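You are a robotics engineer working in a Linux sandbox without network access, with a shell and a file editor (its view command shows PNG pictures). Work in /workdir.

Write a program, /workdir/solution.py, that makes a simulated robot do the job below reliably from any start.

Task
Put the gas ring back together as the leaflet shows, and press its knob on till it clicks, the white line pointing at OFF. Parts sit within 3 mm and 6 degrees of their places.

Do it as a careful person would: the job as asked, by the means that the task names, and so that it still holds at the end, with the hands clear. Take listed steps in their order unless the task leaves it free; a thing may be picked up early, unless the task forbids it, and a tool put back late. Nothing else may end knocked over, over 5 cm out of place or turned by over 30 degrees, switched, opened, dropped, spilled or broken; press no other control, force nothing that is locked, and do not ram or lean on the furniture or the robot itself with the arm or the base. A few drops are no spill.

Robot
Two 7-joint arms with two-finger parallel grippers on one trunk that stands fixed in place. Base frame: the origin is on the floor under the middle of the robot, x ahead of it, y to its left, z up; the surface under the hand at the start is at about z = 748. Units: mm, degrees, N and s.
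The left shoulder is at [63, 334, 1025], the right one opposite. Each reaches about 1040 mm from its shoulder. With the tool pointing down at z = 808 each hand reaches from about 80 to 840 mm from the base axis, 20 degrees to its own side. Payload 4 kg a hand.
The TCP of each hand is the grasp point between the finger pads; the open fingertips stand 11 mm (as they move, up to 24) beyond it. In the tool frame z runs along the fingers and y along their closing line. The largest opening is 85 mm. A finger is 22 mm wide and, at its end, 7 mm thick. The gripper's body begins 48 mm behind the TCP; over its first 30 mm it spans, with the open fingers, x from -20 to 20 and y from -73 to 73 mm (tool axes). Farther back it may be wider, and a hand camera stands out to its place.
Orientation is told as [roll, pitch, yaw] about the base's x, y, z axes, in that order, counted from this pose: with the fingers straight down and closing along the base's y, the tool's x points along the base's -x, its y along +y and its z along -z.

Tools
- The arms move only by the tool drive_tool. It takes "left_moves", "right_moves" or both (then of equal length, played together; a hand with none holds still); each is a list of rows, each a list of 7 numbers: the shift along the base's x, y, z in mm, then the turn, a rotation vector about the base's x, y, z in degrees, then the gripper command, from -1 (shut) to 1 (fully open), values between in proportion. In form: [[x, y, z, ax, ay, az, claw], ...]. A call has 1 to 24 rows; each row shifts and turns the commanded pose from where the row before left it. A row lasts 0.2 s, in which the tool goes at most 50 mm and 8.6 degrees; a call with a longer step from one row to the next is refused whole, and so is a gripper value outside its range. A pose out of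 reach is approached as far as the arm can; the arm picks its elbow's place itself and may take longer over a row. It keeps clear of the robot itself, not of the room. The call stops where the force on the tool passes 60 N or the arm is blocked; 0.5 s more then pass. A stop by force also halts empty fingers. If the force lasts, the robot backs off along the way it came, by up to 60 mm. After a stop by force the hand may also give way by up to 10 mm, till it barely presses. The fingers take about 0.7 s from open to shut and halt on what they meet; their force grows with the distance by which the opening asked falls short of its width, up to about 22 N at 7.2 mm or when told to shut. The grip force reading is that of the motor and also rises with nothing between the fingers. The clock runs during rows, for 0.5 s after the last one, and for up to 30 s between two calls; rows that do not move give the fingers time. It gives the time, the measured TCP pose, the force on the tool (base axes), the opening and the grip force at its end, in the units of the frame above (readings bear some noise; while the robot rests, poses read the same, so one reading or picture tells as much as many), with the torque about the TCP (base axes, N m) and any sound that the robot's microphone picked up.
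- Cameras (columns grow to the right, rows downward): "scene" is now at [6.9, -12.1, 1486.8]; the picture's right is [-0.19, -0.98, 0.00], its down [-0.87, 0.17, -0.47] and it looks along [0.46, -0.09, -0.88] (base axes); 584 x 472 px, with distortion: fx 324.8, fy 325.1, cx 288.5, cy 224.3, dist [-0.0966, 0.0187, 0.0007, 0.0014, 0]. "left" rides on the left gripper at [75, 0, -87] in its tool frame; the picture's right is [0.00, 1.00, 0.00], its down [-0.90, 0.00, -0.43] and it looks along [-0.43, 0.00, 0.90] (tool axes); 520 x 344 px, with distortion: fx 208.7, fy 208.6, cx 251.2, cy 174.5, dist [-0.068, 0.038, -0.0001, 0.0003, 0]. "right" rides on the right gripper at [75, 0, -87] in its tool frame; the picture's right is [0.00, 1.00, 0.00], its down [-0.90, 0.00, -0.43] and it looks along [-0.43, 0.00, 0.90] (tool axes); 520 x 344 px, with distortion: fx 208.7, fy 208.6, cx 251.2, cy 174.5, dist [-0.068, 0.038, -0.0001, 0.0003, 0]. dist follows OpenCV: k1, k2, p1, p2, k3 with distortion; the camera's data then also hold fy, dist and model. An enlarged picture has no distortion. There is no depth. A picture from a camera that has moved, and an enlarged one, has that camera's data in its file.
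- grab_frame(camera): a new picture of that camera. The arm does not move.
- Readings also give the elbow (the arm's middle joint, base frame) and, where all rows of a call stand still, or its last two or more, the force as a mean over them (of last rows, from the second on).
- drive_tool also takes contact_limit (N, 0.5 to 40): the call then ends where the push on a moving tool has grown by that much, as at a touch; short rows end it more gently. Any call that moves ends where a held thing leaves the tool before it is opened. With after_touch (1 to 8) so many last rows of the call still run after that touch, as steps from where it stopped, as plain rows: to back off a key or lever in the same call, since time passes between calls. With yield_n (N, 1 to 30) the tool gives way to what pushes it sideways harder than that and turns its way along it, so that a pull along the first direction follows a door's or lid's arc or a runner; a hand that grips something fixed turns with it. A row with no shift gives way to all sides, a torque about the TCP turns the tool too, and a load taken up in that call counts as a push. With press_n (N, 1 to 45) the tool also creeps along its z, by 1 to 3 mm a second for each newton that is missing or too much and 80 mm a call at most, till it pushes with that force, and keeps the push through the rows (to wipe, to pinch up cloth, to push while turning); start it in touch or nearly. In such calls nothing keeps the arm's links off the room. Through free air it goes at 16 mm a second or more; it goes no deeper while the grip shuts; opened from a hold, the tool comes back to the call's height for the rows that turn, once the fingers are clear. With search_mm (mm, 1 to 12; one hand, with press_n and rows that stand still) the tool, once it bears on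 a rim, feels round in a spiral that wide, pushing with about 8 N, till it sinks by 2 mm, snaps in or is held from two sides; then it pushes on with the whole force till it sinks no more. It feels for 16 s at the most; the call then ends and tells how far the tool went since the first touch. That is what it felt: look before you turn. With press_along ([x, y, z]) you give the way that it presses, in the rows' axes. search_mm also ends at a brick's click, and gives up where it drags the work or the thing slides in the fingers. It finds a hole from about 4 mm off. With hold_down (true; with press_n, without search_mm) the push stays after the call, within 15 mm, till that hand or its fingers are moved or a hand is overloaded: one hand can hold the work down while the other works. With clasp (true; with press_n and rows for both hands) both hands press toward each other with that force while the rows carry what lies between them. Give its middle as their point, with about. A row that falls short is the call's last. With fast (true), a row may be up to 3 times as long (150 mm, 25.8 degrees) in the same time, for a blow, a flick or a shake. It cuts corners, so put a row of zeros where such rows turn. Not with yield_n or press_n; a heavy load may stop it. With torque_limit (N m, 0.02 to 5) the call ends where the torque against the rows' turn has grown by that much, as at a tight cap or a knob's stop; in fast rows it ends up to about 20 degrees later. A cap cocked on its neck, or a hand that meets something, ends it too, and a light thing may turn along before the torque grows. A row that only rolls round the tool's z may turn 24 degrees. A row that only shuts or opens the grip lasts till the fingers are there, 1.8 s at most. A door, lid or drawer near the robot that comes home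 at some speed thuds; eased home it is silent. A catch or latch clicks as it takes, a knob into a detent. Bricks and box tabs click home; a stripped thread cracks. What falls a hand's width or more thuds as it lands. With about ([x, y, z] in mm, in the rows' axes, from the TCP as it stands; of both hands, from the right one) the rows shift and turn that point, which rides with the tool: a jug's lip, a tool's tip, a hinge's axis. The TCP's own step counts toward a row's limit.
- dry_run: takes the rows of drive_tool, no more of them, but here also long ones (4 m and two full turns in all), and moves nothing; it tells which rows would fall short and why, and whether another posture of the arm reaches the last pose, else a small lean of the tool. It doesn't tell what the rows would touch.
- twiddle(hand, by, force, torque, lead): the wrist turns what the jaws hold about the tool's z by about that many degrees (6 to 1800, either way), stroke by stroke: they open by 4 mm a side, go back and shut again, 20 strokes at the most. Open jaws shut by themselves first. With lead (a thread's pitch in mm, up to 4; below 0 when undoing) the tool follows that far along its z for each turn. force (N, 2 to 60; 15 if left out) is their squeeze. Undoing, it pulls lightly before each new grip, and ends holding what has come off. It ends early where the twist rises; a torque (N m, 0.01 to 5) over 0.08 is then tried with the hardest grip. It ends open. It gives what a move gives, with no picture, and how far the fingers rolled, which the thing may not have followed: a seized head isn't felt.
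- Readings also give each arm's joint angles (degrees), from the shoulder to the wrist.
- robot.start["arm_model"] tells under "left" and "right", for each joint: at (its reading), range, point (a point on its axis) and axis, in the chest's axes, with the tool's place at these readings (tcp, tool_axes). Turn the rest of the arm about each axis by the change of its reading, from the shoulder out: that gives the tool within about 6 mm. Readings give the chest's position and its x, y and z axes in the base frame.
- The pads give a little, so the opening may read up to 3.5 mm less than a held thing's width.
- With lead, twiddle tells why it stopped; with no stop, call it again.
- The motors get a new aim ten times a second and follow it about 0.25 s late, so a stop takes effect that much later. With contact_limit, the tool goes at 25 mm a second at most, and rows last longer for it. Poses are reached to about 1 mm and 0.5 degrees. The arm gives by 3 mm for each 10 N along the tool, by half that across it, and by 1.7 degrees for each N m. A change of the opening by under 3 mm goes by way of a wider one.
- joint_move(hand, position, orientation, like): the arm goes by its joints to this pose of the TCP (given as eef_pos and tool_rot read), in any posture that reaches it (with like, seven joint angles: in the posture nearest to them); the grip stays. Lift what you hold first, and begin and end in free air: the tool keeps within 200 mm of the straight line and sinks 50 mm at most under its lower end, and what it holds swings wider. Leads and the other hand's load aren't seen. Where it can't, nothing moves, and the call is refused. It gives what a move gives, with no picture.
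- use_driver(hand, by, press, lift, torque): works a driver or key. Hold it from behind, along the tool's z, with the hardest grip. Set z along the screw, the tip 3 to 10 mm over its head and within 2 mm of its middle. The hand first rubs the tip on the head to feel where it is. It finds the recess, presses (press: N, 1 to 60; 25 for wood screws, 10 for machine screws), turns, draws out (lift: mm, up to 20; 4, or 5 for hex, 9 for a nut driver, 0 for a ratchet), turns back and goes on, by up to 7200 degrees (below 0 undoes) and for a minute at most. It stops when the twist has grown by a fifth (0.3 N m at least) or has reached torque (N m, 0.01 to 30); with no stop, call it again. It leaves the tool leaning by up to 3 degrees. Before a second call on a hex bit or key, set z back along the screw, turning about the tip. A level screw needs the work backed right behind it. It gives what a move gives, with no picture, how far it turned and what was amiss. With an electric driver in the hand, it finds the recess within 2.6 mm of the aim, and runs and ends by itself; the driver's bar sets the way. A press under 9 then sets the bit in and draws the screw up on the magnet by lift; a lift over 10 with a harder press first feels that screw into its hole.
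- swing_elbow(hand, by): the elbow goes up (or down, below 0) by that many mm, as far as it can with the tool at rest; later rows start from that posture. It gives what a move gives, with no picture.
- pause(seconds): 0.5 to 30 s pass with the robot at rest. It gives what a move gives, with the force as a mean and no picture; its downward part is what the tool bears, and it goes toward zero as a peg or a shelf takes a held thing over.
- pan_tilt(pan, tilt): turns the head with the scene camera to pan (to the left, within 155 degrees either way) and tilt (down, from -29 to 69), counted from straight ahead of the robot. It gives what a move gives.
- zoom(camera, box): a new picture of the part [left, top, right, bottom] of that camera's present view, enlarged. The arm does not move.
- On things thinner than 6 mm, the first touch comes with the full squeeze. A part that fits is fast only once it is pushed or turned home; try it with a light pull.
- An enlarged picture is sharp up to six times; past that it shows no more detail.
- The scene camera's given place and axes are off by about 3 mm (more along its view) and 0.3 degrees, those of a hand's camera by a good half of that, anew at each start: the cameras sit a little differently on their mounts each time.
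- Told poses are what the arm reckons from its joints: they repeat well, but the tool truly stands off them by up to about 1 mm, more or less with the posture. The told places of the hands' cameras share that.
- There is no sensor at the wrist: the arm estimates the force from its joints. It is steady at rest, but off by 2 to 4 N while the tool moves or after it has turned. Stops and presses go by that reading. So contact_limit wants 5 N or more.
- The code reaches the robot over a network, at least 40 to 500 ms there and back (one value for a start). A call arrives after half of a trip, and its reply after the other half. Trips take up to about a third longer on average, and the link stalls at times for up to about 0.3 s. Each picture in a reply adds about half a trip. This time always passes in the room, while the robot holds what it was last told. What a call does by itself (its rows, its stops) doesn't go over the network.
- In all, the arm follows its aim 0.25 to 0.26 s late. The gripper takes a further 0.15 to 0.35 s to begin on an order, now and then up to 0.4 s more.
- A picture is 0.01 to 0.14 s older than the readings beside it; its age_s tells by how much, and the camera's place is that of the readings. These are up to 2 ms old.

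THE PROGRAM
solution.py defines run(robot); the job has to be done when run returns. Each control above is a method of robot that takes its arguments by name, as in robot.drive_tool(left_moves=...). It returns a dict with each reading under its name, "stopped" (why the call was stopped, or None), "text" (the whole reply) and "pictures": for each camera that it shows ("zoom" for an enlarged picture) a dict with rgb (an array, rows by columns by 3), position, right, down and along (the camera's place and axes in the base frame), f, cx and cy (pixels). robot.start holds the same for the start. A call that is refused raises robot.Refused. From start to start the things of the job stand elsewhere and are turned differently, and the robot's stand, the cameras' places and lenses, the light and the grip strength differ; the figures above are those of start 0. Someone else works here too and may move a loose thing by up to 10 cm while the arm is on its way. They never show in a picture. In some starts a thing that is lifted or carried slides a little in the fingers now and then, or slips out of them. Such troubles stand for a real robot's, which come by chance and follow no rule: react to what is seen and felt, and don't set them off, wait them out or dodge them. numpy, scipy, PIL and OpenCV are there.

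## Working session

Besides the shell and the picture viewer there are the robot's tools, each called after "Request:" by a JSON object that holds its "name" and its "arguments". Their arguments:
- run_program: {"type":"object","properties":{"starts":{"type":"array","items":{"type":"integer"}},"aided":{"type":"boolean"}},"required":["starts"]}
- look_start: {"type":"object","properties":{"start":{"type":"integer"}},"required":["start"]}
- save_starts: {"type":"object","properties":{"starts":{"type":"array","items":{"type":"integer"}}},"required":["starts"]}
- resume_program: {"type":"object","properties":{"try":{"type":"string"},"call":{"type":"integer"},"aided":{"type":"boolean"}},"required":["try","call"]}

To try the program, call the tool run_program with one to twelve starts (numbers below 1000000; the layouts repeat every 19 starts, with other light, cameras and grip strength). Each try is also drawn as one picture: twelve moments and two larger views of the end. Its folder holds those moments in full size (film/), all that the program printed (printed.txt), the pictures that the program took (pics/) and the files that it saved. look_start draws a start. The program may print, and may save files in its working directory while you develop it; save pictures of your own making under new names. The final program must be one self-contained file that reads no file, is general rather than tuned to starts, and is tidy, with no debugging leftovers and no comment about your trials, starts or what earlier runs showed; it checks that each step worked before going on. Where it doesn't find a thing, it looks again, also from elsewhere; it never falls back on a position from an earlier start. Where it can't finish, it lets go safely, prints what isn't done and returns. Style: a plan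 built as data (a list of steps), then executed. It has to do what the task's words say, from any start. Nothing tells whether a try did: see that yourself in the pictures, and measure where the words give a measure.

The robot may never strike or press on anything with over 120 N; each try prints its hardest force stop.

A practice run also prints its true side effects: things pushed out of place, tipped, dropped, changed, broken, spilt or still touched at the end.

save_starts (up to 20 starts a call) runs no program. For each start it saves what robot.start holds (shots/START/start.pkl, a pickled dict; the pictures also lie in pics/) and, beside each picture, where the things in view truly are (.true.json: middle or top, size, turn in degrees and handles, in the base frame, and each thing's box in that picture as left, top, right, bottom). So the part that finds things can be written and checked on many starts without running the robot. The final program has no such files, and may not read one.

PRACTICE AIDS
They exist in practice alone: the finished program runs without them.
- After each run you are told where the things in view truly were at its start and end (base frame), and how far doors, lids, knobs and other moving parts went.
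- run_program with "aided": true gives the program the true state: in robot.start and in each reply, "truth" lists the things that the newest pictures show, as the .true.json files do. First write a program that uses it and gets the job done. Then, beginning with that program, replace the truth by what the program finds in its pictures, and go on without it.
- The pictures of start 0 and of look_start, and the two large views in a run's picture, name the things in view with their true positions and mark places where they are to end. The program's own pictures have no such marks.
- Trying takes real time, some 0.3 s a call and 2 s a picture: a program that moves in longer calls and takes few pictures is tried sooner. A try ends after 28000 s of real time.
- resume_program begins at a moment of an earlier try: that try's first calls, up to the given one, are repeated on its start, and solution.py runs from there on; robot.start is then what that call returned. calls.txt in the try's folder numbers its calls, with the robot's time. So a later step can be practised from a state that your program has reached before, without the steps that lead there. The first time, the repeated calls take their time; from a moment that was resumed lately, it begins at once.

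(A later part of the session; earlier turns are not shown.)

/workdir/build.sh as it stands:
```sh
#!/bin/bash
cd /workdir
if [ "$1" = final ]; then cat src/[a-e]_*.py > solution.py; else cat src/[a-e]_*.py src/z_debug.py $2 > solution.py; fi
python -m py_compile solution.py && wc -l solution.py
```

Request:
{"name": "run_program", "arguments": {"starts": [35,36,37,38,39,40,41,42,43,44,45,46]}}

```text
start 35: the program ran to its end; ended at 292 s after 332 calls; force stops 0; side effects: none; picture: runs/019_start35/film.png
truly, at the start (base frame, mm): gas ring body middle [548.0, 11.0, 807.0], turned -92.0 degrees; drip dish middle [619.0, -243.0, 767.0], turned -148.0 degrees; burner head middle [534.0, -406.0, 759.0], turned -66.0 degrees; flame crown middle [440.0, -374.0, 766.0], turned -119.0 degrees; burner cap middle [415.0, 203.0, 766.0], turned -172.0 degrees; pan support middle [576.0, 379.0, 785.0], turned 106.0 degrees; coffee pot trivet middle [414.0, -215.0, 766.0], turned -129.0 degrees; gas knob middle [408.0, 389.0, 774.0], turned -34.0 degrees; beech pastry board middle [546.0, 11.0, 754.0], turned -92.0 degrees
truly, at the end (base frame, mm): gas ring body middle [548.0, 11.0, 807.0], turned -92.0 degrees; drip dish middle [576.0, 10.0, 828.0], turned -121.0 degrees; burner head middle [575.0, 2.0, 840.0], turned -92.0 degrees; flame crown middle [440.0, -374.0, 766.0], turned -119.0 degrees; burner cap middle [415.0, 203.0, 766.0], turned -172.0 degrees; pan support middle [576.0, 379.0, 785.0], turned 106.0 degrees; coffee pot trivet middle [414.0, -215.0, 766.0], turned -129.0 degrees; gas knob middle [408.0, 389.0, 774.0], turned -34.0 degrees
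drip dish: it is not where it was
flame crown: neither hand can grip it and bring it to its place
flame crown: neither hand can grip it and bring it to its place
flame crown: neither hand can grip it and bring it to its place
flame crown: neither hand can grip it and bring it to its place
flame crown: neither hand can grip it and bring it to its place
flame crown: neither hand can grip it and bring it to its place
flame crown: neither hand can grip it and bring it to its place
flame crown: neither hand can grip it and bring it to its place
Not done: flame crown, burner cap, pan support, trivet, knob

start 36: the program ran to its end; ended at 381 s after 279 calls; force stops 0; side effects: none; picture: runs/019_start36/film.png
truly, at the start (base frame, mm): gas ring body middle [554.0, 66.0, 807.0], turned -89.0 degrees; drip dish middle [631.0, -168.0, 767.0], turned -89.0 degrees; burner head middle [585.0, -319.0, 770.0], turned 108.0 degrees; flame crown middle [505.0, -346.0, 756.0], turned -4.0 degrees; burner cap middle [421.0, 269.0, 766.0], turned 104.0 degrees; pan support middle [600.0, 326.0, 791.0], turned -89.0 degrees; coffee pot trivet middle [462.0, -209.0, 766.0], turned 114.0 degrees; gas knob middle [382.0, 350.0, 774.0], turned -81.0 degrees; beech pastry board middle [552.0, 66.0, 754.0], turned -89.0 degrees
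truly, at the end (base frame, mm): gas ring body middle [554.0, 66.0, 807.0], turned -89.0 degrees; drip dish middle [581.0, 66.0, 828.0], turned -59.0 degrees; burner head middle [582.0, 58.0, 840.0], turned -91.0 degrees; flame crown middle [583.0, 67.0, 853.0], turned -33.0 degrees; burner cap middle [583.0, 68.0, 862.0], turned 59.0 degrees; pan support middle [581.0, 66.0, 852.0], turned -89.0 degrees; coffee pot trivet middle [581.0, 66.0, 881.0], turned 92.0 degrees; gas knob middle [434.0, 64.0, 837.0], turned -89.0 degrees
pan support: it slipped out of the fingers
pan support: it is not where it was
trivet: it slipped out of the fingers
Not done: burner cap

start 37: the program ran to its end; ended at 301 s after 238 calls; force stops 0; side effects: none; picture: runs/019_start37/film.png
truly, at the start (base frame, mm): gas ring body middle [540.0, 92.0, 807.0], turned -89.0 degrees; drip dish middle [617.0, -142.0, 767.0], turned -89.0 degrees; burner head middle [523.0, -301.0, 768.0], turned -110.0 degrees; flame crown middle [374.0, -280.0, 766.0], turned -88.0 degrees; burner cap middle [392.0, 277.0, 766.0], turned 127.0 degrees; pan support middle [575.0, 354.0, 791.0], turned -171.0 degrees; coffee pot trivet middle [461.0, -105.0, 766.0], turned 86.0 degrees; gas knob middle [387.0, 363.0, 774.0], turned -21.0 degrees; beech pastry board middle [538.0, 92.0, 754.0], turned -89.0 degrees
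truly, at the end (base frame, mm): gas ring body middle [540.0, 92.0, 807.0], turned -89.0 degrees; drip dish middle [567.0, 92.0, 828.0], turned -58.0 degrees; burner head middle [568.0, 84.0, 840.0], turned -89.0 degrees; flame crown middle [569.0, 92.0, 853.0], turned -57.0 degrees; burner cap middle [569.0, 91.0, 862.0], turned 114.0 degrees; pan support middle [568.0, 92.0, 852.0], turned -179.0 degrees; coffee pot trivet middle [569.0, 92.0, 881.0], turned 91.0 degrees; gas knob middle [420.0, 91.0, 837.0], turned -89.0 degrees
The gas ring is put together.

start 38: the program ran to its end; ended at 342 s after 249 calls; force stops 0; side effects: none; picture: runs/019_start38/film.png
truly, at the start (base frame, mm): gas ring body middle [399.0, -120.0, 807.0], turned -88.0 degrees; drip dish middle [534.0, -428.0, 767.0], turned -176.0 degrees; burner head middle [385.0, -508.0, 768.0], turned -19.0 degrees; flame crown middle [237.0, -493.0, 766.0], turned -134.0 degrees; burner cap middle [224.0, 102.0, 765.0], turned -104.0 degrees; pan support middle [409.0, 231.0, 791.0], turned -30.0 degrees; coffee pot trivet middle [308.0, -330.0, 766.0], turned -88.0 degrees; gas knob middle [228.0, 189.0, 774.0], turned -139.0 degrees; beech pastry board middle [397.0, -120.0, 754.0], turned -88.0 degrees
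truly, at the end (base frame, mm): gas ring body middle [399.0, -120.0, 807.0], turned -88.0 degrees; drip dish middle [427.0, -119.0, 828.0], turned -134.0 degrees; burner head middle [427.0, -128.0, 840.0], turned -89.0 degrees; flame crown middle [427.0, -119.0, 853.0], turned -2.0 degrees; burner cap middle [426.0, -119.0, 862.0], turned -88.0 degrees; pan support middle [427.0, -120.0, 852.0], turned -88.0 degrees; coffee pot trivet middle [427.0, -120.0, 881.0], turned 2.0 degrees; gas knob middle [279.0, -123.0, 837.0], turned -88.0 degrees; linen box middle [475.0, 852.0, 770.0], turned -90.0 degrees
drip dish: it slipped out of the fingers
The gas ring is put together.

start 39: the program ran to its end; ended at 246 s after 217 calls; force stops 0; side effects: none; picture: runs/019_start39/film.png
truly, at the start (base frame, mm): gas ring body middle [501.0, -101.0, 807.0], turned -91.0 degrees; drip dish middle [571.0, -337.0, 767.0], turned -91.0 degrees; burner head middle [495.0, -473.0, 771.0], turned -85.0 degrees; flame crown middle [342.0, -425.0, 768.0], turned 45.0 degrees; burner cap middle [392.0, 81.0, 765.0], turned 65.0 degrees; pan support middle [555.0, 158.0, 791.0], turned -91.0 degrees; coffee pot trivet middle [401.0, -308.0, 766.0], turned -91.0 degrees; gas knob middle [377.0, 184.0, 774.0], turned 45.0 degrees; beech pastry board middle [499.0, -101.0, 754.0], turned -91.0 degrees
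truly, at the end (base frame, mm): gas ring body middle [501.0, -101.0, 807.0], turned -91.0 degrees; drip dish middle [528.0, -102.0, 828.0], turned -64.0 degrees; burner head middle [528.0, -110.0, 840.0], turned -91.0 degrees; flame crown middle [529.0, -101.0, 853.0], turned 88.0 degrees; burner cap middle [530.0, -102.0, 862.0], turned 49.0 degrees; pan support middle [528.0, -101.0, 852.0], turned -91.0 degrees; coffee pot trivet middle [529.0, -100.0, 881.0], turned -91.0 degrees; gas knob middle [381.0, -99.0, 837.0], turned -91.0 degrees; linen box middle [575.0, 852.0, 770.0], turned -90.0 degrees
The gas ring is put together.

start 40: the program ran to its end; ended at 301 s after 266 calls; force stops 0; side effects: none; picture: runs/019_start40/film.png
truly, at the start (base frame, mm): gas ring body middle [496.0, 59.0, 807.0], turned -89.0 degrees; drip dish middle [573.0, -175.0, 767.0], turned -89.0 degrees; burner head middle [453.0, -328.0, 769.0], turned -177.0 degrees; flame crown middle [365.0, -299.0, 768.0], turned 8.0 degrees; burner cap middle [334.0, 416.0, 766.0], turned -180.0 degrees; pan support middle [546.0, 357.0, 791.0], turned 170.0 degrees; coffee pot trivet middle [402.0, -150.0, 766.0], turned -89.0 degrees; gas knob middle [381.0, 338.0, 774.0], turned 117.0 degrees; beech pastry board middle [494.0, 59.0, 754.0], turned -89.0 degrees
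truly, at the end (base frame, mm): gas ring body middle [496.0, 59.0, 807.0], turned -89.0 degrees; drip dish middle [522.0, 60.0, 828.0], turned -58.0 degrees; burner head middle [523.0, 51.0, 840.0], turned -89.0 degrees; flame crown middle [523.0, 60.0, 853.0], turned 54.0 degrees; burner cap middle [524.0, 59.0, 862.0], turned 1.0 degrees; pan support middle [523.0, 60.0, 852.0], turned -179.0 degrees; coffee pot trivet middle [523.0, 61.0, 881.0], turned -89.0 degrees; gas knob middle [376.0, 57.0, 837.0], turned -89.0 degrees
The gas ring is put together.

start 41: the program ran to its end; ended at 352 s after 268 calls; force stops 0; side effects: none; picture: runs/019_start41/film.png
truly, at the start (base frame, mm): gas ring body middle [531.0, 72.0, 807.0], turned -91.0 degrees; drip dish middle [602.0, -164.0, 767.0], turned -91.0 degrees; burner head middle [496.0, -340.0, 759.0], turned 130.0 degrees; flame crown middle [361.0, -283.0, 768.0], turned -162.0 degrees; burner cap middle [419.0, 250.0, 765.0], turned 25.0 degrees; pan support middle [584.0, 331.0, 791.0], turned -91.0 degrees; coffee pot trivet middle [432.0, -135.0, 766.0], turned -91.0 degrees; gas knob middle [413.0, 397.0, 774.0], turned -14.0 degrees; beech pastry board middle [529.0, 72.0, 754.0], turned -91.0 degrees
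truly, at the end (base frame, mm): gas ring body middle [531.0, 72.0, 807.0], turned -91.0 degrees; drip dish middle [559.0, 71.0, 828.0], turned -61.0 degrees; burner head middle [558.0, 63.0, 840.0], turned -91.0 degrees; flame crown middle [558.0, 71.0, 853.0], turned -133.0 degrees; burner cap middle [559.0, 71.0, 862.0], turned 37.0 degrees; pan support middle [558.0, 71.0, 852.0], turned -91.0 degrees; coffee pot trivet middle [558.0, 71.0, 881.0], turned -90.0 degrees; gas knob middle [411.0, 73.0, 837.0], turned -91.0 degrees
drip dish: it is not where it was
burner cap: it slipped out of the fingers
The gas ring is put together.

start 42: the program ran to its end; ended at 299 s after 223 calls; force stops 0; side effects: none; picture: runs/019_start42/film.png
truly, at the start (base frame, mm): gas ring body middle [518.0, -41.0, 807.0], turned 87.0 degrees; drip dish middle [621.0, -387.0, 767.0], turned 76.0 degrees; burner head middle [426.0, -374.0, 771.0], turned 101.0 degrees; flame crown middle [406.0, -479.0, 756.0], turned -105.0 degrees; burner cap middle [434.0, 174.0, 766.0], turned 83.0 degrees; pan support middle [614.0, 297.0, 785.0], turned -99.0 degrees; coffee pot trivet middle [444.0, -263.0, 766.0], turned -91.0 degrees; gas knob middle [434.0, 317.0, 774.0], turned -70.0 degrees; beech pastry board middle [542.0, -57.0, 754.0], turned -91.0 degrees
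truly, at the end (base frame, mm): gas ring body middle [518.0, -41.0, 807.0], turned 87.0 degrees; drip dish middle [491.0, -39.0, 828.0], turned 117.0 degrees; burner head middle [491.0, -31.0, 840.0], turned 87.0 degrees; flame crown middle [491.0, -40.0, 853.0], turned -4.0 degrees; burner cap middle [492.0, -41.0, 862.0], turned 65.0 degrees; pan support middle [492.0, -40.0, 852.0], turned -93.0 degrees; coffee pot trivet middle [492.0, -39.0, 881.0], turned -93.0 degrees; gas knob middle [638.0, -48.0, 837.0], turned 87.0 degrees
The gas ring is put together.

start 43: the program ran to its end; ended at 281 s after 247 calls; force stops 0; side effects: none; picture: runs/019_start43/film.png
truly, at the start (base frame, mm): gas ring body middle [481.0, 122.0, 807.0], turned -90.0 degrees; drip dish middle [572.0, -133.0, 767.0], turned -16.0 degrees; burner head middle [394.0, -192.0, 771.0], turned -94.0 degrees; flame crown middle [346.0, -286.0, 756.0], turned 121.0 degrees; burner cap middle [361.0, 353.0, 766.0], turned -81.0 degrees; pan support middle [532.0, 382.0, 791.0], turned -90.0 degrees; coffee pot trivet middle [384.0, -86.0, 766.0], turned -90.0 degrees; gas knob middle [359.0, 450.0, 774.0], turned 54.0 degrees; beech pastry board middle [479.0, 122.0, 754.0], turned -90.0 degrees
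truly, at the end (base frame, mm): gas ring body middle [481.0, 122.0, 807.0], turned -90.0 degrees; drip dish middle [509.0, 123.0, 828.0], turned 13.0 degrees; burner head middle [508.0, 114.0, 840.0], turned -90.0 degrees; burner cap middle [507.0, 122.0, 862.0], turned 39.0 degrees; pan support middle [508.0, 122.0, 852.0], turned -180.0 degrees; coffee pot trivet middle [509.0, 121.0, 881.0], turned 0.0 degrees; gas knob middle [361.0, 123.0, 837.0], turned -90.0 degrees
burner cap: it is not where it was
The gas ring is put together.

start 44: the program ran to its end; ended at 300 s after 212 calls; force stops 0; side effects: none; picture: runs/019_start44/film.png
truly, at the start (base frame, mm): gas ring body middle [479.0, 137.0, 807.0], turned -90.0 degrees; drip dish middle [552.0, -98.0, 767.0], turned -90.0 degrees; burner head middle [450.0, -281.0, 759.0], turned 157.0 degrees; flame crown middle [347.0, -267.0, 763.0], turned 111.0 degrees; burner cap middle [322.0, 311.0, 766.0], turned 163.0 degrees; pan support middle [552.0, 471.0, 785.0], turned -173.0 degrees; coffee pot trivet middle [382.0, -71.0, 766.0], turned -90.0 degrees; gas knob middle [382.0, 508.0, 774.0], turned -72.0 degrees; beech pastry board middle [477.0, 137.0, 754.0], turned -90.0 degrees; gas ring leaflet middle [827.0, 112.0, 881.0], turned -82.0 degrees
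truly, at the end (base frame, mm): gas ring body middle [479.0, 137.0, 807.0], turned -90.0 degrees; drip dish middle [506.0, 136.0, 828.0], turned -76.0 degrees; burner head middle [506.0, 128.0, 840.0], turned -90.0 degrees; burner cap middle [506.0, 135.0, 862.0], turned -122.0 degrees; pan support middle [506.0, 136.0, 852.0], turned 180.0 degrees; coffee pot trivet middle [506.0, 136.0, 881.0], turned 0.0 degrees; gas knob middle [359.0, 137.0, 837.0], turned -90.0 degrees
The gas ring is put together.

start 45: the program ran to its end; ended at 300 s after 225 calls; force stops 0; side effects: none; picture: runs/019_start45/film.png
truly, at the start (base frame, mm): gas ring body middle [604.0, 1.0, 807.0], turned -90.0 degrees; drip dish middle [676.0, -234.0, 767.0], turned -90.0 degrees; burner head middle [562.0, -426.0, 759.0], turned -123.0 degrees; flame crown middle [437.0, -390.0, 764.0], turned -171.0 degrees; burner cap middle [474.0, 243.0, 766.0], turned 43.0 degrees; pan support middle [654.0, 261.0, 791.0], turned -90.0 degrees; coffee pot trivet middle [506.0, -207.0, 766.0], turned -90.0 degrees; gas knob middle [484.0, 400.0, 767.0], turned -179.0 degrees; beech pastry board middle [602.0, 1.0, 754.0], turned -90.0 degrees
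truly, at the end (base frame, mm): gas ring body middle [604.0, 1.0, 807.0], turned -90.0 degrees; drip dish middle [631.0, 1.0, 828.0], turned -77.0 degrees; burner head middle [631.0, -8.0, 840.0], turned -90.0 degrees; flame crown middle [631.0, 0.0, 853.0], turned -65.0 degrees; burner cap middle [631.0, 0.0, 862.0], turned 28.0 degrees; pan support middle [632.0, 1.0, 852.0], turned -90.0 degrees; coffee pot trivet middle [631.0, 1.0, 881.0], turned -90.0 degrees; gas knob middle [484.0, 1.0, 837.0], turned -90.0 degrees
The gas ring is put together.

start 46: the program ran to its end; ended at 261 s after 214 calls; force stops 0; side effects: none; picture: runs/019_start46/film.png
truly, at the start (base frame, mm): gas ring body middle [606.0, 41.0, 807.0], turned -90.0 degrees; drip dish middle [677.0, -194.0, 767.0], turned -90.0 degrees; burner head middle [490.0, -273.0, 771.0], turned 57.0 degrees; flame crown middle [510.0, -377.0, 756.0], turned -42.0 degrees; burner cap middle [449.0, 287.0, 766.0], turned -8.0 degrees; pan support middle [657.0, 301.0, 791.0], turned -90.0 degrees; coffee pot trivet middle [508.0, -166.0, 766.0], turned -90.0 degrees; gas knob middle [424.0, 355.0, 769.0], turned -98.0 degrees; beech pastry board middle [604.0, 41.0, 754.0], turned -90.0 degrees
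truly, at the end (base frame, mm): gas ring body middle [606.0, 41.0, 807.0], turned -90.0 degrees; drip dish middle [632.0, 42.0, 828.0], turned -79.0 degrees; burner head middle [633.0, 33.0, 840.0], turned -91.0 degrees; flame crown middle [633.0, 42.0, 853.0], turned -57.0 degrees; burner cap middle [633.0, 42.0, 862.0], turned -38.0 degrees; pan support middle [633.0, 41.0, 852.0], turned -90.0 degrees; coffee pot trivet middle [632.0, 42.0, 881.0], turned 0.0 degrees; gas knob middle [486.0, 42.0, 837.0], turned -90.0 degrees
The gas ring is put together.
```

```bash
cd /workdir && ls runs/019_start35 runs/019_start35/pics | head -60 && cat runs/019_start35/calls.txt | cut -c1-160 | tail -150 | head -70
```

```text
runs/019_start35:
calls.txt
film
film.png
pics
printed.txt
solution.py

runs/019_start35/pics:
000_left.json
000_left.png
000_right.json
000_right.png
000_scene.json
000_scene.png
008_scene.json
008_scene.png
009_zoom.json
009_zoom.png
010_zoom.json
010_zoom.png
011_zoom.json
011_zoom.png
012_zoom.json
012_zoom.png
013_zoom.json
013_zoom.png
015_zoom.json
015_zoom.png
016_zoom.json
016_zoom.png
017_zoom.json
017_zoom.png
018_zoom.json
018_zoom.png
020_zoom.json
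020_zoom.png
021_zoom.json
021_zoom.png
022_zoom.json
022_zoom.png
023_zoom.json
023_zoom.png
026_zoom.json
026_zoom.png
033_zoom.json
033_zoom.png
035_zoom.json
035_zoom.png
039_scene.json
039_scene.png
040_zoom.json
040_zoom.png
041_zoom.json
041_zoom.png
042_zoom.json
042_zoom.png
043_zoom.json
043_zoom.png
044_zoom.json
183 201.4 s grab_frame
184 201.9 s zoom
185 203.5 s zoom
186 204.0 s zoom
187 204.5 s zoom
188 205.2 s zoom
189 206.0 s zoom
190 206.7 s zoom
191 207.7 s zoom
192 208.4 s zoom
193 211.0 s dry_run
194 211.4 s dry_run
195 211.8 s dry_run
196 212.2 s dry_run
197 212.5 s dry_run
198 212.8 s dry_run
199 213.2 s dry_run
200 213.5 s dry_run
201 213.8 s dry_run
202 214.2 s dry_run
203 214.6 s dry_run
204 214.9 s dry_run
205 215.3 s dry_run
206 215.7 s dry_run
207 216.1 s dry_run
208 216.6 s dry_run
209 217.0 s dry_run
210 217.4 s dry_run
211 217.7 s dry_run
212 219.1 s pan_tilt
213 219.4 s grab_frame
214 219.9 s zoom
215 221.6 s zoom
216 222.1 s zoom
217 222.6 s zoom
218 223.1 s zoom
219 223.9 s zoom
220 224.6 s zoom
221 225.7 s zoom
222 226.3 s zoom
223 228.8 s dry_run
224 229.1 s dry_run
225 229.5 s dry_run
226 229.9 s dry_run
227 230.2 s dry_run
228 230.6 s dry_run
229 231.0 s dry_run
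230 231.4 s dry_run
231 231.7 s dry_run
232 232.1 s dry_run
233 232.4 s dry_run
234 232.8 s dry_run
235 233.1 s dry_run
236 233.4 s dry_run
237 233.9 s dry_run
238 234.3 s dry_run
239 234.7 s dry_run
240 235.2 s dry_run
241 235.6 s dry_run
242 235.9 s dry_run
243 237.4 s pan_tilt
244 237.7 s grab_frame
245 238.2 s zoom
246 239.7 s zoom
247 240.2 s zoom
248 240.7 s zoom
249 241.2 s zoom
250 242.0 s zoom
251 242.7 s zoom
252 243.7 s zoom
```

View /workdir/runs/019_start35/film.png

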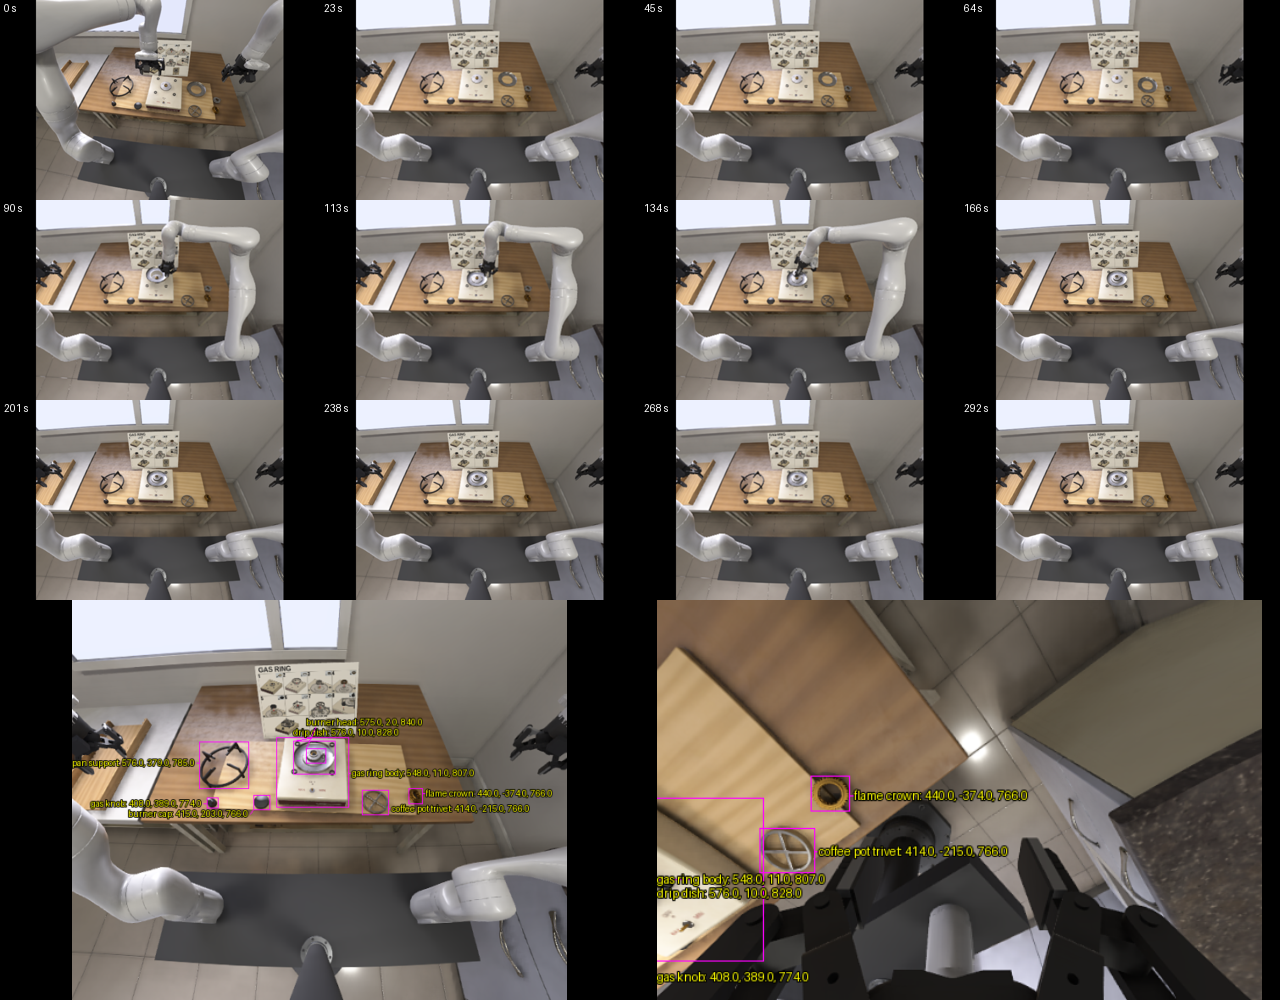

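View /workdir/runs/019_start36/film.png

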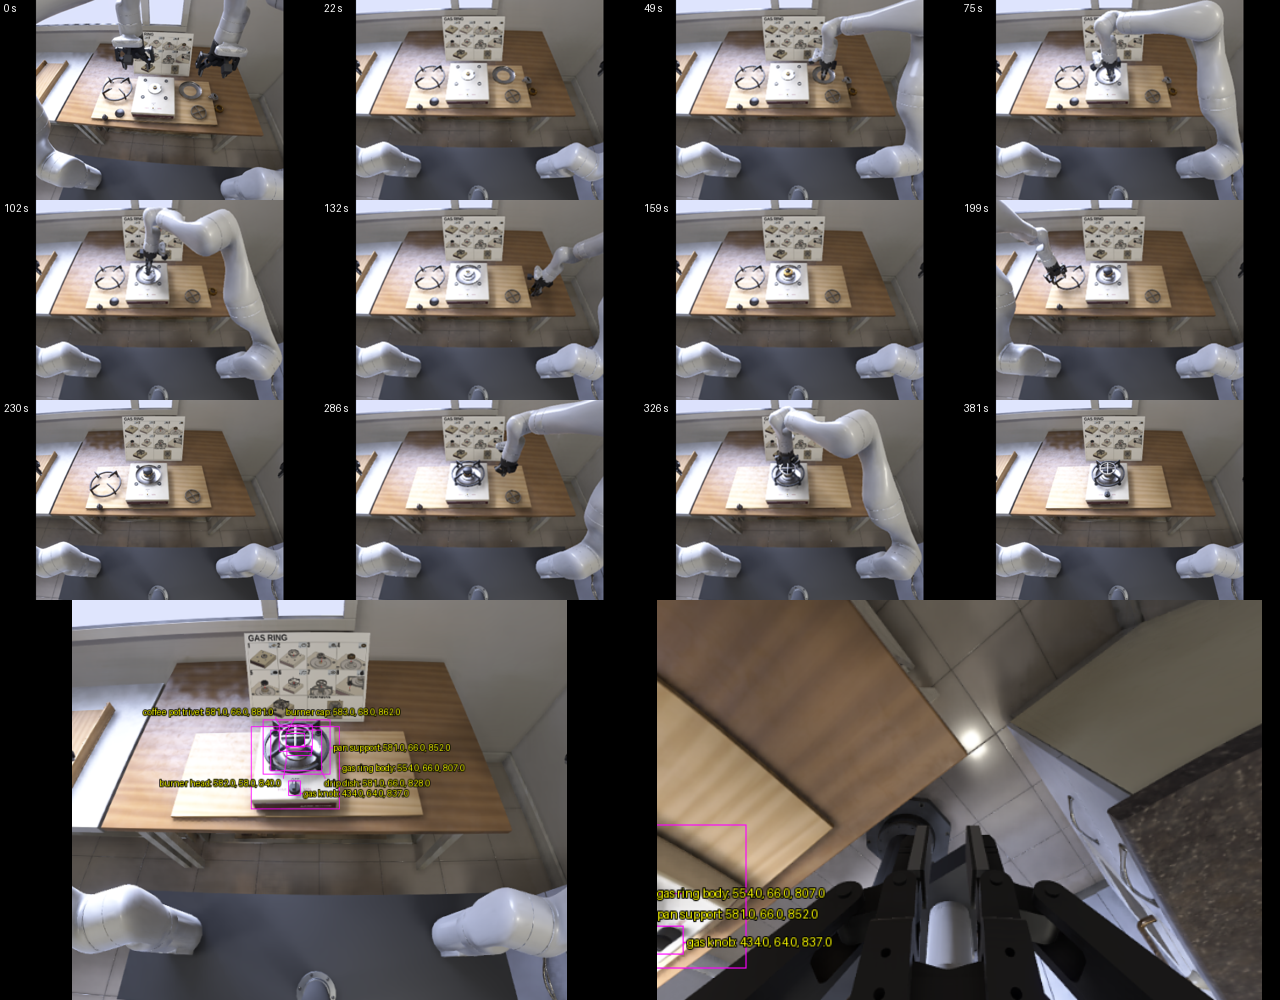

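```bash
cd /workdir && cp solution.py dev/final_019.py && ./build.sh && sed -n 85,125p runs/019_start35/calls.txt | cut -c1-120; cat dev/x1.py | head -60; cat dev/show.py; cat dev/t15.py
```

```text
1614 solution.py
85 127.2 s drive_tool
86 128.7 s drive_tool
87 134.3 s drive_tool
88 134.8 s zoom
89 135.4 s zoom
90 136.9 s drive_tool
91 137.3 s zoom
92 138.1 s zoom
93 143.9 s drive_tool
94 144.2 s zoom
95 145.0 s zoom
96 147.0 s drive_tool
97 148.9 s drive_tool
98 150.4 s drive_tool
99 150.7 s zoom
100 151.5 s zoom
101 152.4 s dry_run
102 152.7 s dry_run
103 153.1 s dry_run
104 153.4 s dry_run
105 153.8 s dry_run
106 154.1 s dry_run
107 154.5 s dry_run
108 154.8 s dry_run
109 155.2 s dry_run
110 155.6 s dry_run
111 155.9 s dry_run
112 156.3 s dry_run
113 156.7 s dry_run
114 157.1 s dry_run
115 157.4 s dry_run
116 157.8 s dry_run
117 158.2 s dry_run
118 158.6 s dry_run
119 158.9 s dry_run
120 163.8 s drive_tool
121 165.2 s pan_tilt
122 165.5 s grab_frame
123 166.1 s zoom
124 167.9 s zoom
125 168.4 s zoom

def run(robot):
    robot.start['pictures'] = {c: robot.grab_frame(camera=c)['pictures'][c] for c in ('left',)}
    hand = Hand(robot, 'left')
    state = dict(pose=shift(599.89, 326.58, 759) @ turn(Z * -44.2))
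    def see(guess):
        view, tool = hand.look(SUPPORT.surround(guess, 10))
        f = SUPPORT.follow(view, guess, None, tool)
        return inv(tool) @ f.pose, f.match
    def trial(name, grip, moves):
        print('---', name)
        hand.open_to(85)
        hand.move(nudged(hand.aim, 45 * Z))
        state['pose'] = SUPPORT.locate(hand.look(SUPPORT.surround(state['pose'], 22))[0], state['pose'], None, 14, 8).pose
        goal = min((state['pose'] @ turn(Z * a) @ grip.tool for a in (0, 90, 180, 270)), key=lambda g: norm(difference(g, hand.aim)[1]))
        hand.opening = grip.opening
        hand.move(backed(goal, 45)); hand.move(goal, stride=6)
        held0, m = see(state['pose'])
        print('tip', apply(inv(held0), Z * fingertip(grip.width)))
        def report(tag):
            held, m = see(hand.pose @ held0)
            print(f"{hand.reading['t']:.1f} {tag:8s} m {m:.2f} w {hand.read('grip_width')} gf {hand.read('grip_force')}", 'grip pt', apply(inv(held), Z * fingertip(grip.width)), 'spin', difference(held, held0)[1], 'F', hand.read('wrist_force')[2])
        try:
            hand.open_to(0)
            for k, (d, s) in enumerate(moves):
                hand.move(nudged(hand.aim, d), stride=s)
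                if k in (0, 3): report(f'{k}')
            hand.feel(goal, 3, 8)
        except Setback as e:
            print(e, hand.reading['t'])
    slow = [(Z * 20, 7), (Z * 30, 25), (Y * 80, 40), (Y * -80, 40), (Z * -40, 10)]
    for tip in (42.0, 43.0, 44.0, 45.0, 46.0):
        trial(tip, grips(68.9, 85, tip, [0], ((0, 68.4),), (0,))[0], slow)
exec(open('/workdir/dev/t15.py').read().split("if __name__")[0])
ims=[]
for a in sys.argv[2:]:
    run,n=a.split(':'); over=n.endswith('+'); n=int(n.rstrip('+'))
    f=glob.glob(f'/workdir/runs/{run}/dbg/v{n:03d}_*.pkl')[0]
    d,v,c=rec(f); im=draw(v,[(SH(d['shape']),d['pose'])],1,c) if over else v.rgb.astype(np.uint8)
    k=min(460/im.shape[1],372/im.shape[0]); im=cv2.resize(im,(int(k*im.shape[1]),int(k*im.shape[0]))); im=np.pad(im,((0,372-im.shape[0]),(0,460-im.shape[1]),(0,0))); cv2.putText(im,a,(5,15),0,.5,(255,255,0),1); ims.append(im)
mont(ims,'/tmp/m.png',int(sys.argv[1]),1)
exec(open('/workdir/dev/load.py').read())
exec(open('/workdir/src/c_plan.py').read())
PARTS={p.name.replace(' ','_'):p for p in SEARCH_ORDER}
def SH(d):
    if d is None: return None
    s=Shape(); s.__dict__.update(d); return s
def rec(f):
    d=pickle.load(open(f,'rb')); return d,View(d['rgb'],d['camera'],d['focal'],d['centre'],SH(d['screen'])),SH(d['cover'])
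if __name__=='__main__':
  for f in sorted(glob.glob(f'/workdir/runs/{sys.argv[1]}/dbg/v*_{sys.argv[2]}*.pkl')):
    kind,name=os.path.basename(f)[5:-4].split('_',1); part=PARTS[name]; d,v,cover=rec(f)
    if kind=='locate' and d['match']<0.3: continue
    scene=v.eye[2]>1300
    r=part.follow(v,d['guess'],cover,v.camera@inv(MOUNT)) if kind=='follow' else part.locate(v,d['guess'],cover,14,4 if scene else 8)
    st,sp=difference(part.aligned(r.pose,d['pose']),d['pose'])
    if norm(st)>(4 if scene else 1) or norm(sp)>2.5 or r.match<d['match']-.04:
        print(f[14:-4],'S' if scene else 'H',f"old {d['match']:.2f} new {r.match:.2f} tilt {angle_between(d['pose'][:3,2],Z):.1f}->{angle_between(r.pose[:3,2],Z):.1f}",st,sp,'dguess',difference(part.aligned(r.pose,d['guess']),d['guess'])[1],flush=True)
```

Request:
{"name": "run_program", "arguments": {"starts": [35,36]}}

```text
start 35: the program ran to its end; ended at 317 s after 460 calls; force stops 0; side effects: none; picture: runs/020_start35/film.png
truly, at the start (base frame, mm): gas ring body middle [548.0, 11.0, 807.0], turned -92.0 degrees; drip dish middle [619.0, -243.0, 767.0], turned -148.0 degrees; burner head middle [534.0, -406.0, 759.0], turned -66.0 degrees; flame crown middle [440.0, -374.0, 766.0], turned -119.0 degrees; burner cap middle [415.0, 203.0, 766.0], turned -172.0 degrees; pan support middle [576.0, 379.0, 785.0], turned 106.0 degrees; coffee pot trivet middle [414.0, -215.0, 766.0], turned -129.0 degrees; gas knob middle [408.0, 389.0, 774.0], turned -34.0 degrees; beech pastry board middle [546.0, 11.0, 754.0], turned -92.0 degrees
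truly, at the end (base frame, mm): gas ring body middle [548.0, 11.0, 807.0], turned -92.0 degrees; drip dish middle [576.0, 10.0, 828.0], turned -120.0 degrees; burner head middle [575.0, 2.0, 840.0], turned -92.0 degrees; flame crown middle [440.0, -374.0, 766.0], turned -119.0 degrees; burner cap middle [415.0, 203.0, 766.0], turned -172.0 degrees; pan support middle [576.0, 379.0, 785.0], turned 106.0 degrees; coffee pot trivet middle [414.0, -215.0, 766.0], turned -129.0 degrees; gas knob middle [408.0, 389.0, 774.0], turned -34.0 degrees
flame crown: neither hand can grip it and bring it to its place
flame crown: neither hand can grip it and bring it to its place
flame crown: neither hand can grip it and bring it to its place
flame crown: neither hand can grip it and bring it to its place
flame crown: neither hand can grip it and bring it to its place
flame crown: neither hand can grip it and bring it to its place
flame crown: neither hand can grip it and bring it to its place
flame crown: neither hand can grip it and bring it to its place
Not done: flame crown, burner cap, pan support, trivet, knob

start 36: the program ran to its end; ended at 1444 s after 1003 calls; force stops 0; side effects: ring support is still touched; picture: runs/020_start36/film.png
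truly, at the start (base frame, mm): gas ring body middle [554.0, 66.0, 807.0], turned -89.0 degrees; drip dish middle [631.0, -168.0, 767.0], turned -89.0 degrees; burner head middle [585.0, -319.0, 770.0], turned 108.0 degrees; flame crown middle [505.0, -346.0, 756.0], turned -4.0 degrees; burner cap middle [421.0, 269.0, 766.0], turned 104.0 degrees; pan support middle [600.0, 326.0, 791.0], turned -89.0 degrees; coffee pot trivet middle [462.0, -209.0, 766.0], turned 114.0 degrees; gas knob middle [382.0, 350.0, 774.0], turned -81.0 degrees; beech pastry board middle [552.0, 66.0, 754.0], turned -89.0 degrees
truly, at the end (base frame, mm): gas ring body middle [554.0, 66.0, 807.0], turned -89.0 degrees; drip dish middle [581.0, 67.0, 828.0], turned -59.0 degrees; burner head middle [581.0, 58.0, 840.0], turned -89.0 degrees; flame crown middle [581.0, 67.0, 853.0], turned -33.0 degrees; burner cap middle [582.0, 66.0, 862.0], turned 59.0 degrees; pan support middle [424.0, 520.0, 1000.0], turned -97.0 degrees; coffee pot trivet middle [462.0, -209.0, 766.0], turned 114.0 degrees; gas knob middle [382.0, 350.0, 774.0], turned -81.0 degrees
drip dish: it is not where it was
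pan support: it slipped out of the fingers
pan support: it is not in sight
pan support: it is not in sight
pan support: it is not in sight
pan support: it is not in sight
pan support: it is not in sight
pan support: it is not in sight
pan support: it is not in sight
Not done: pan support, trivet, knob
```

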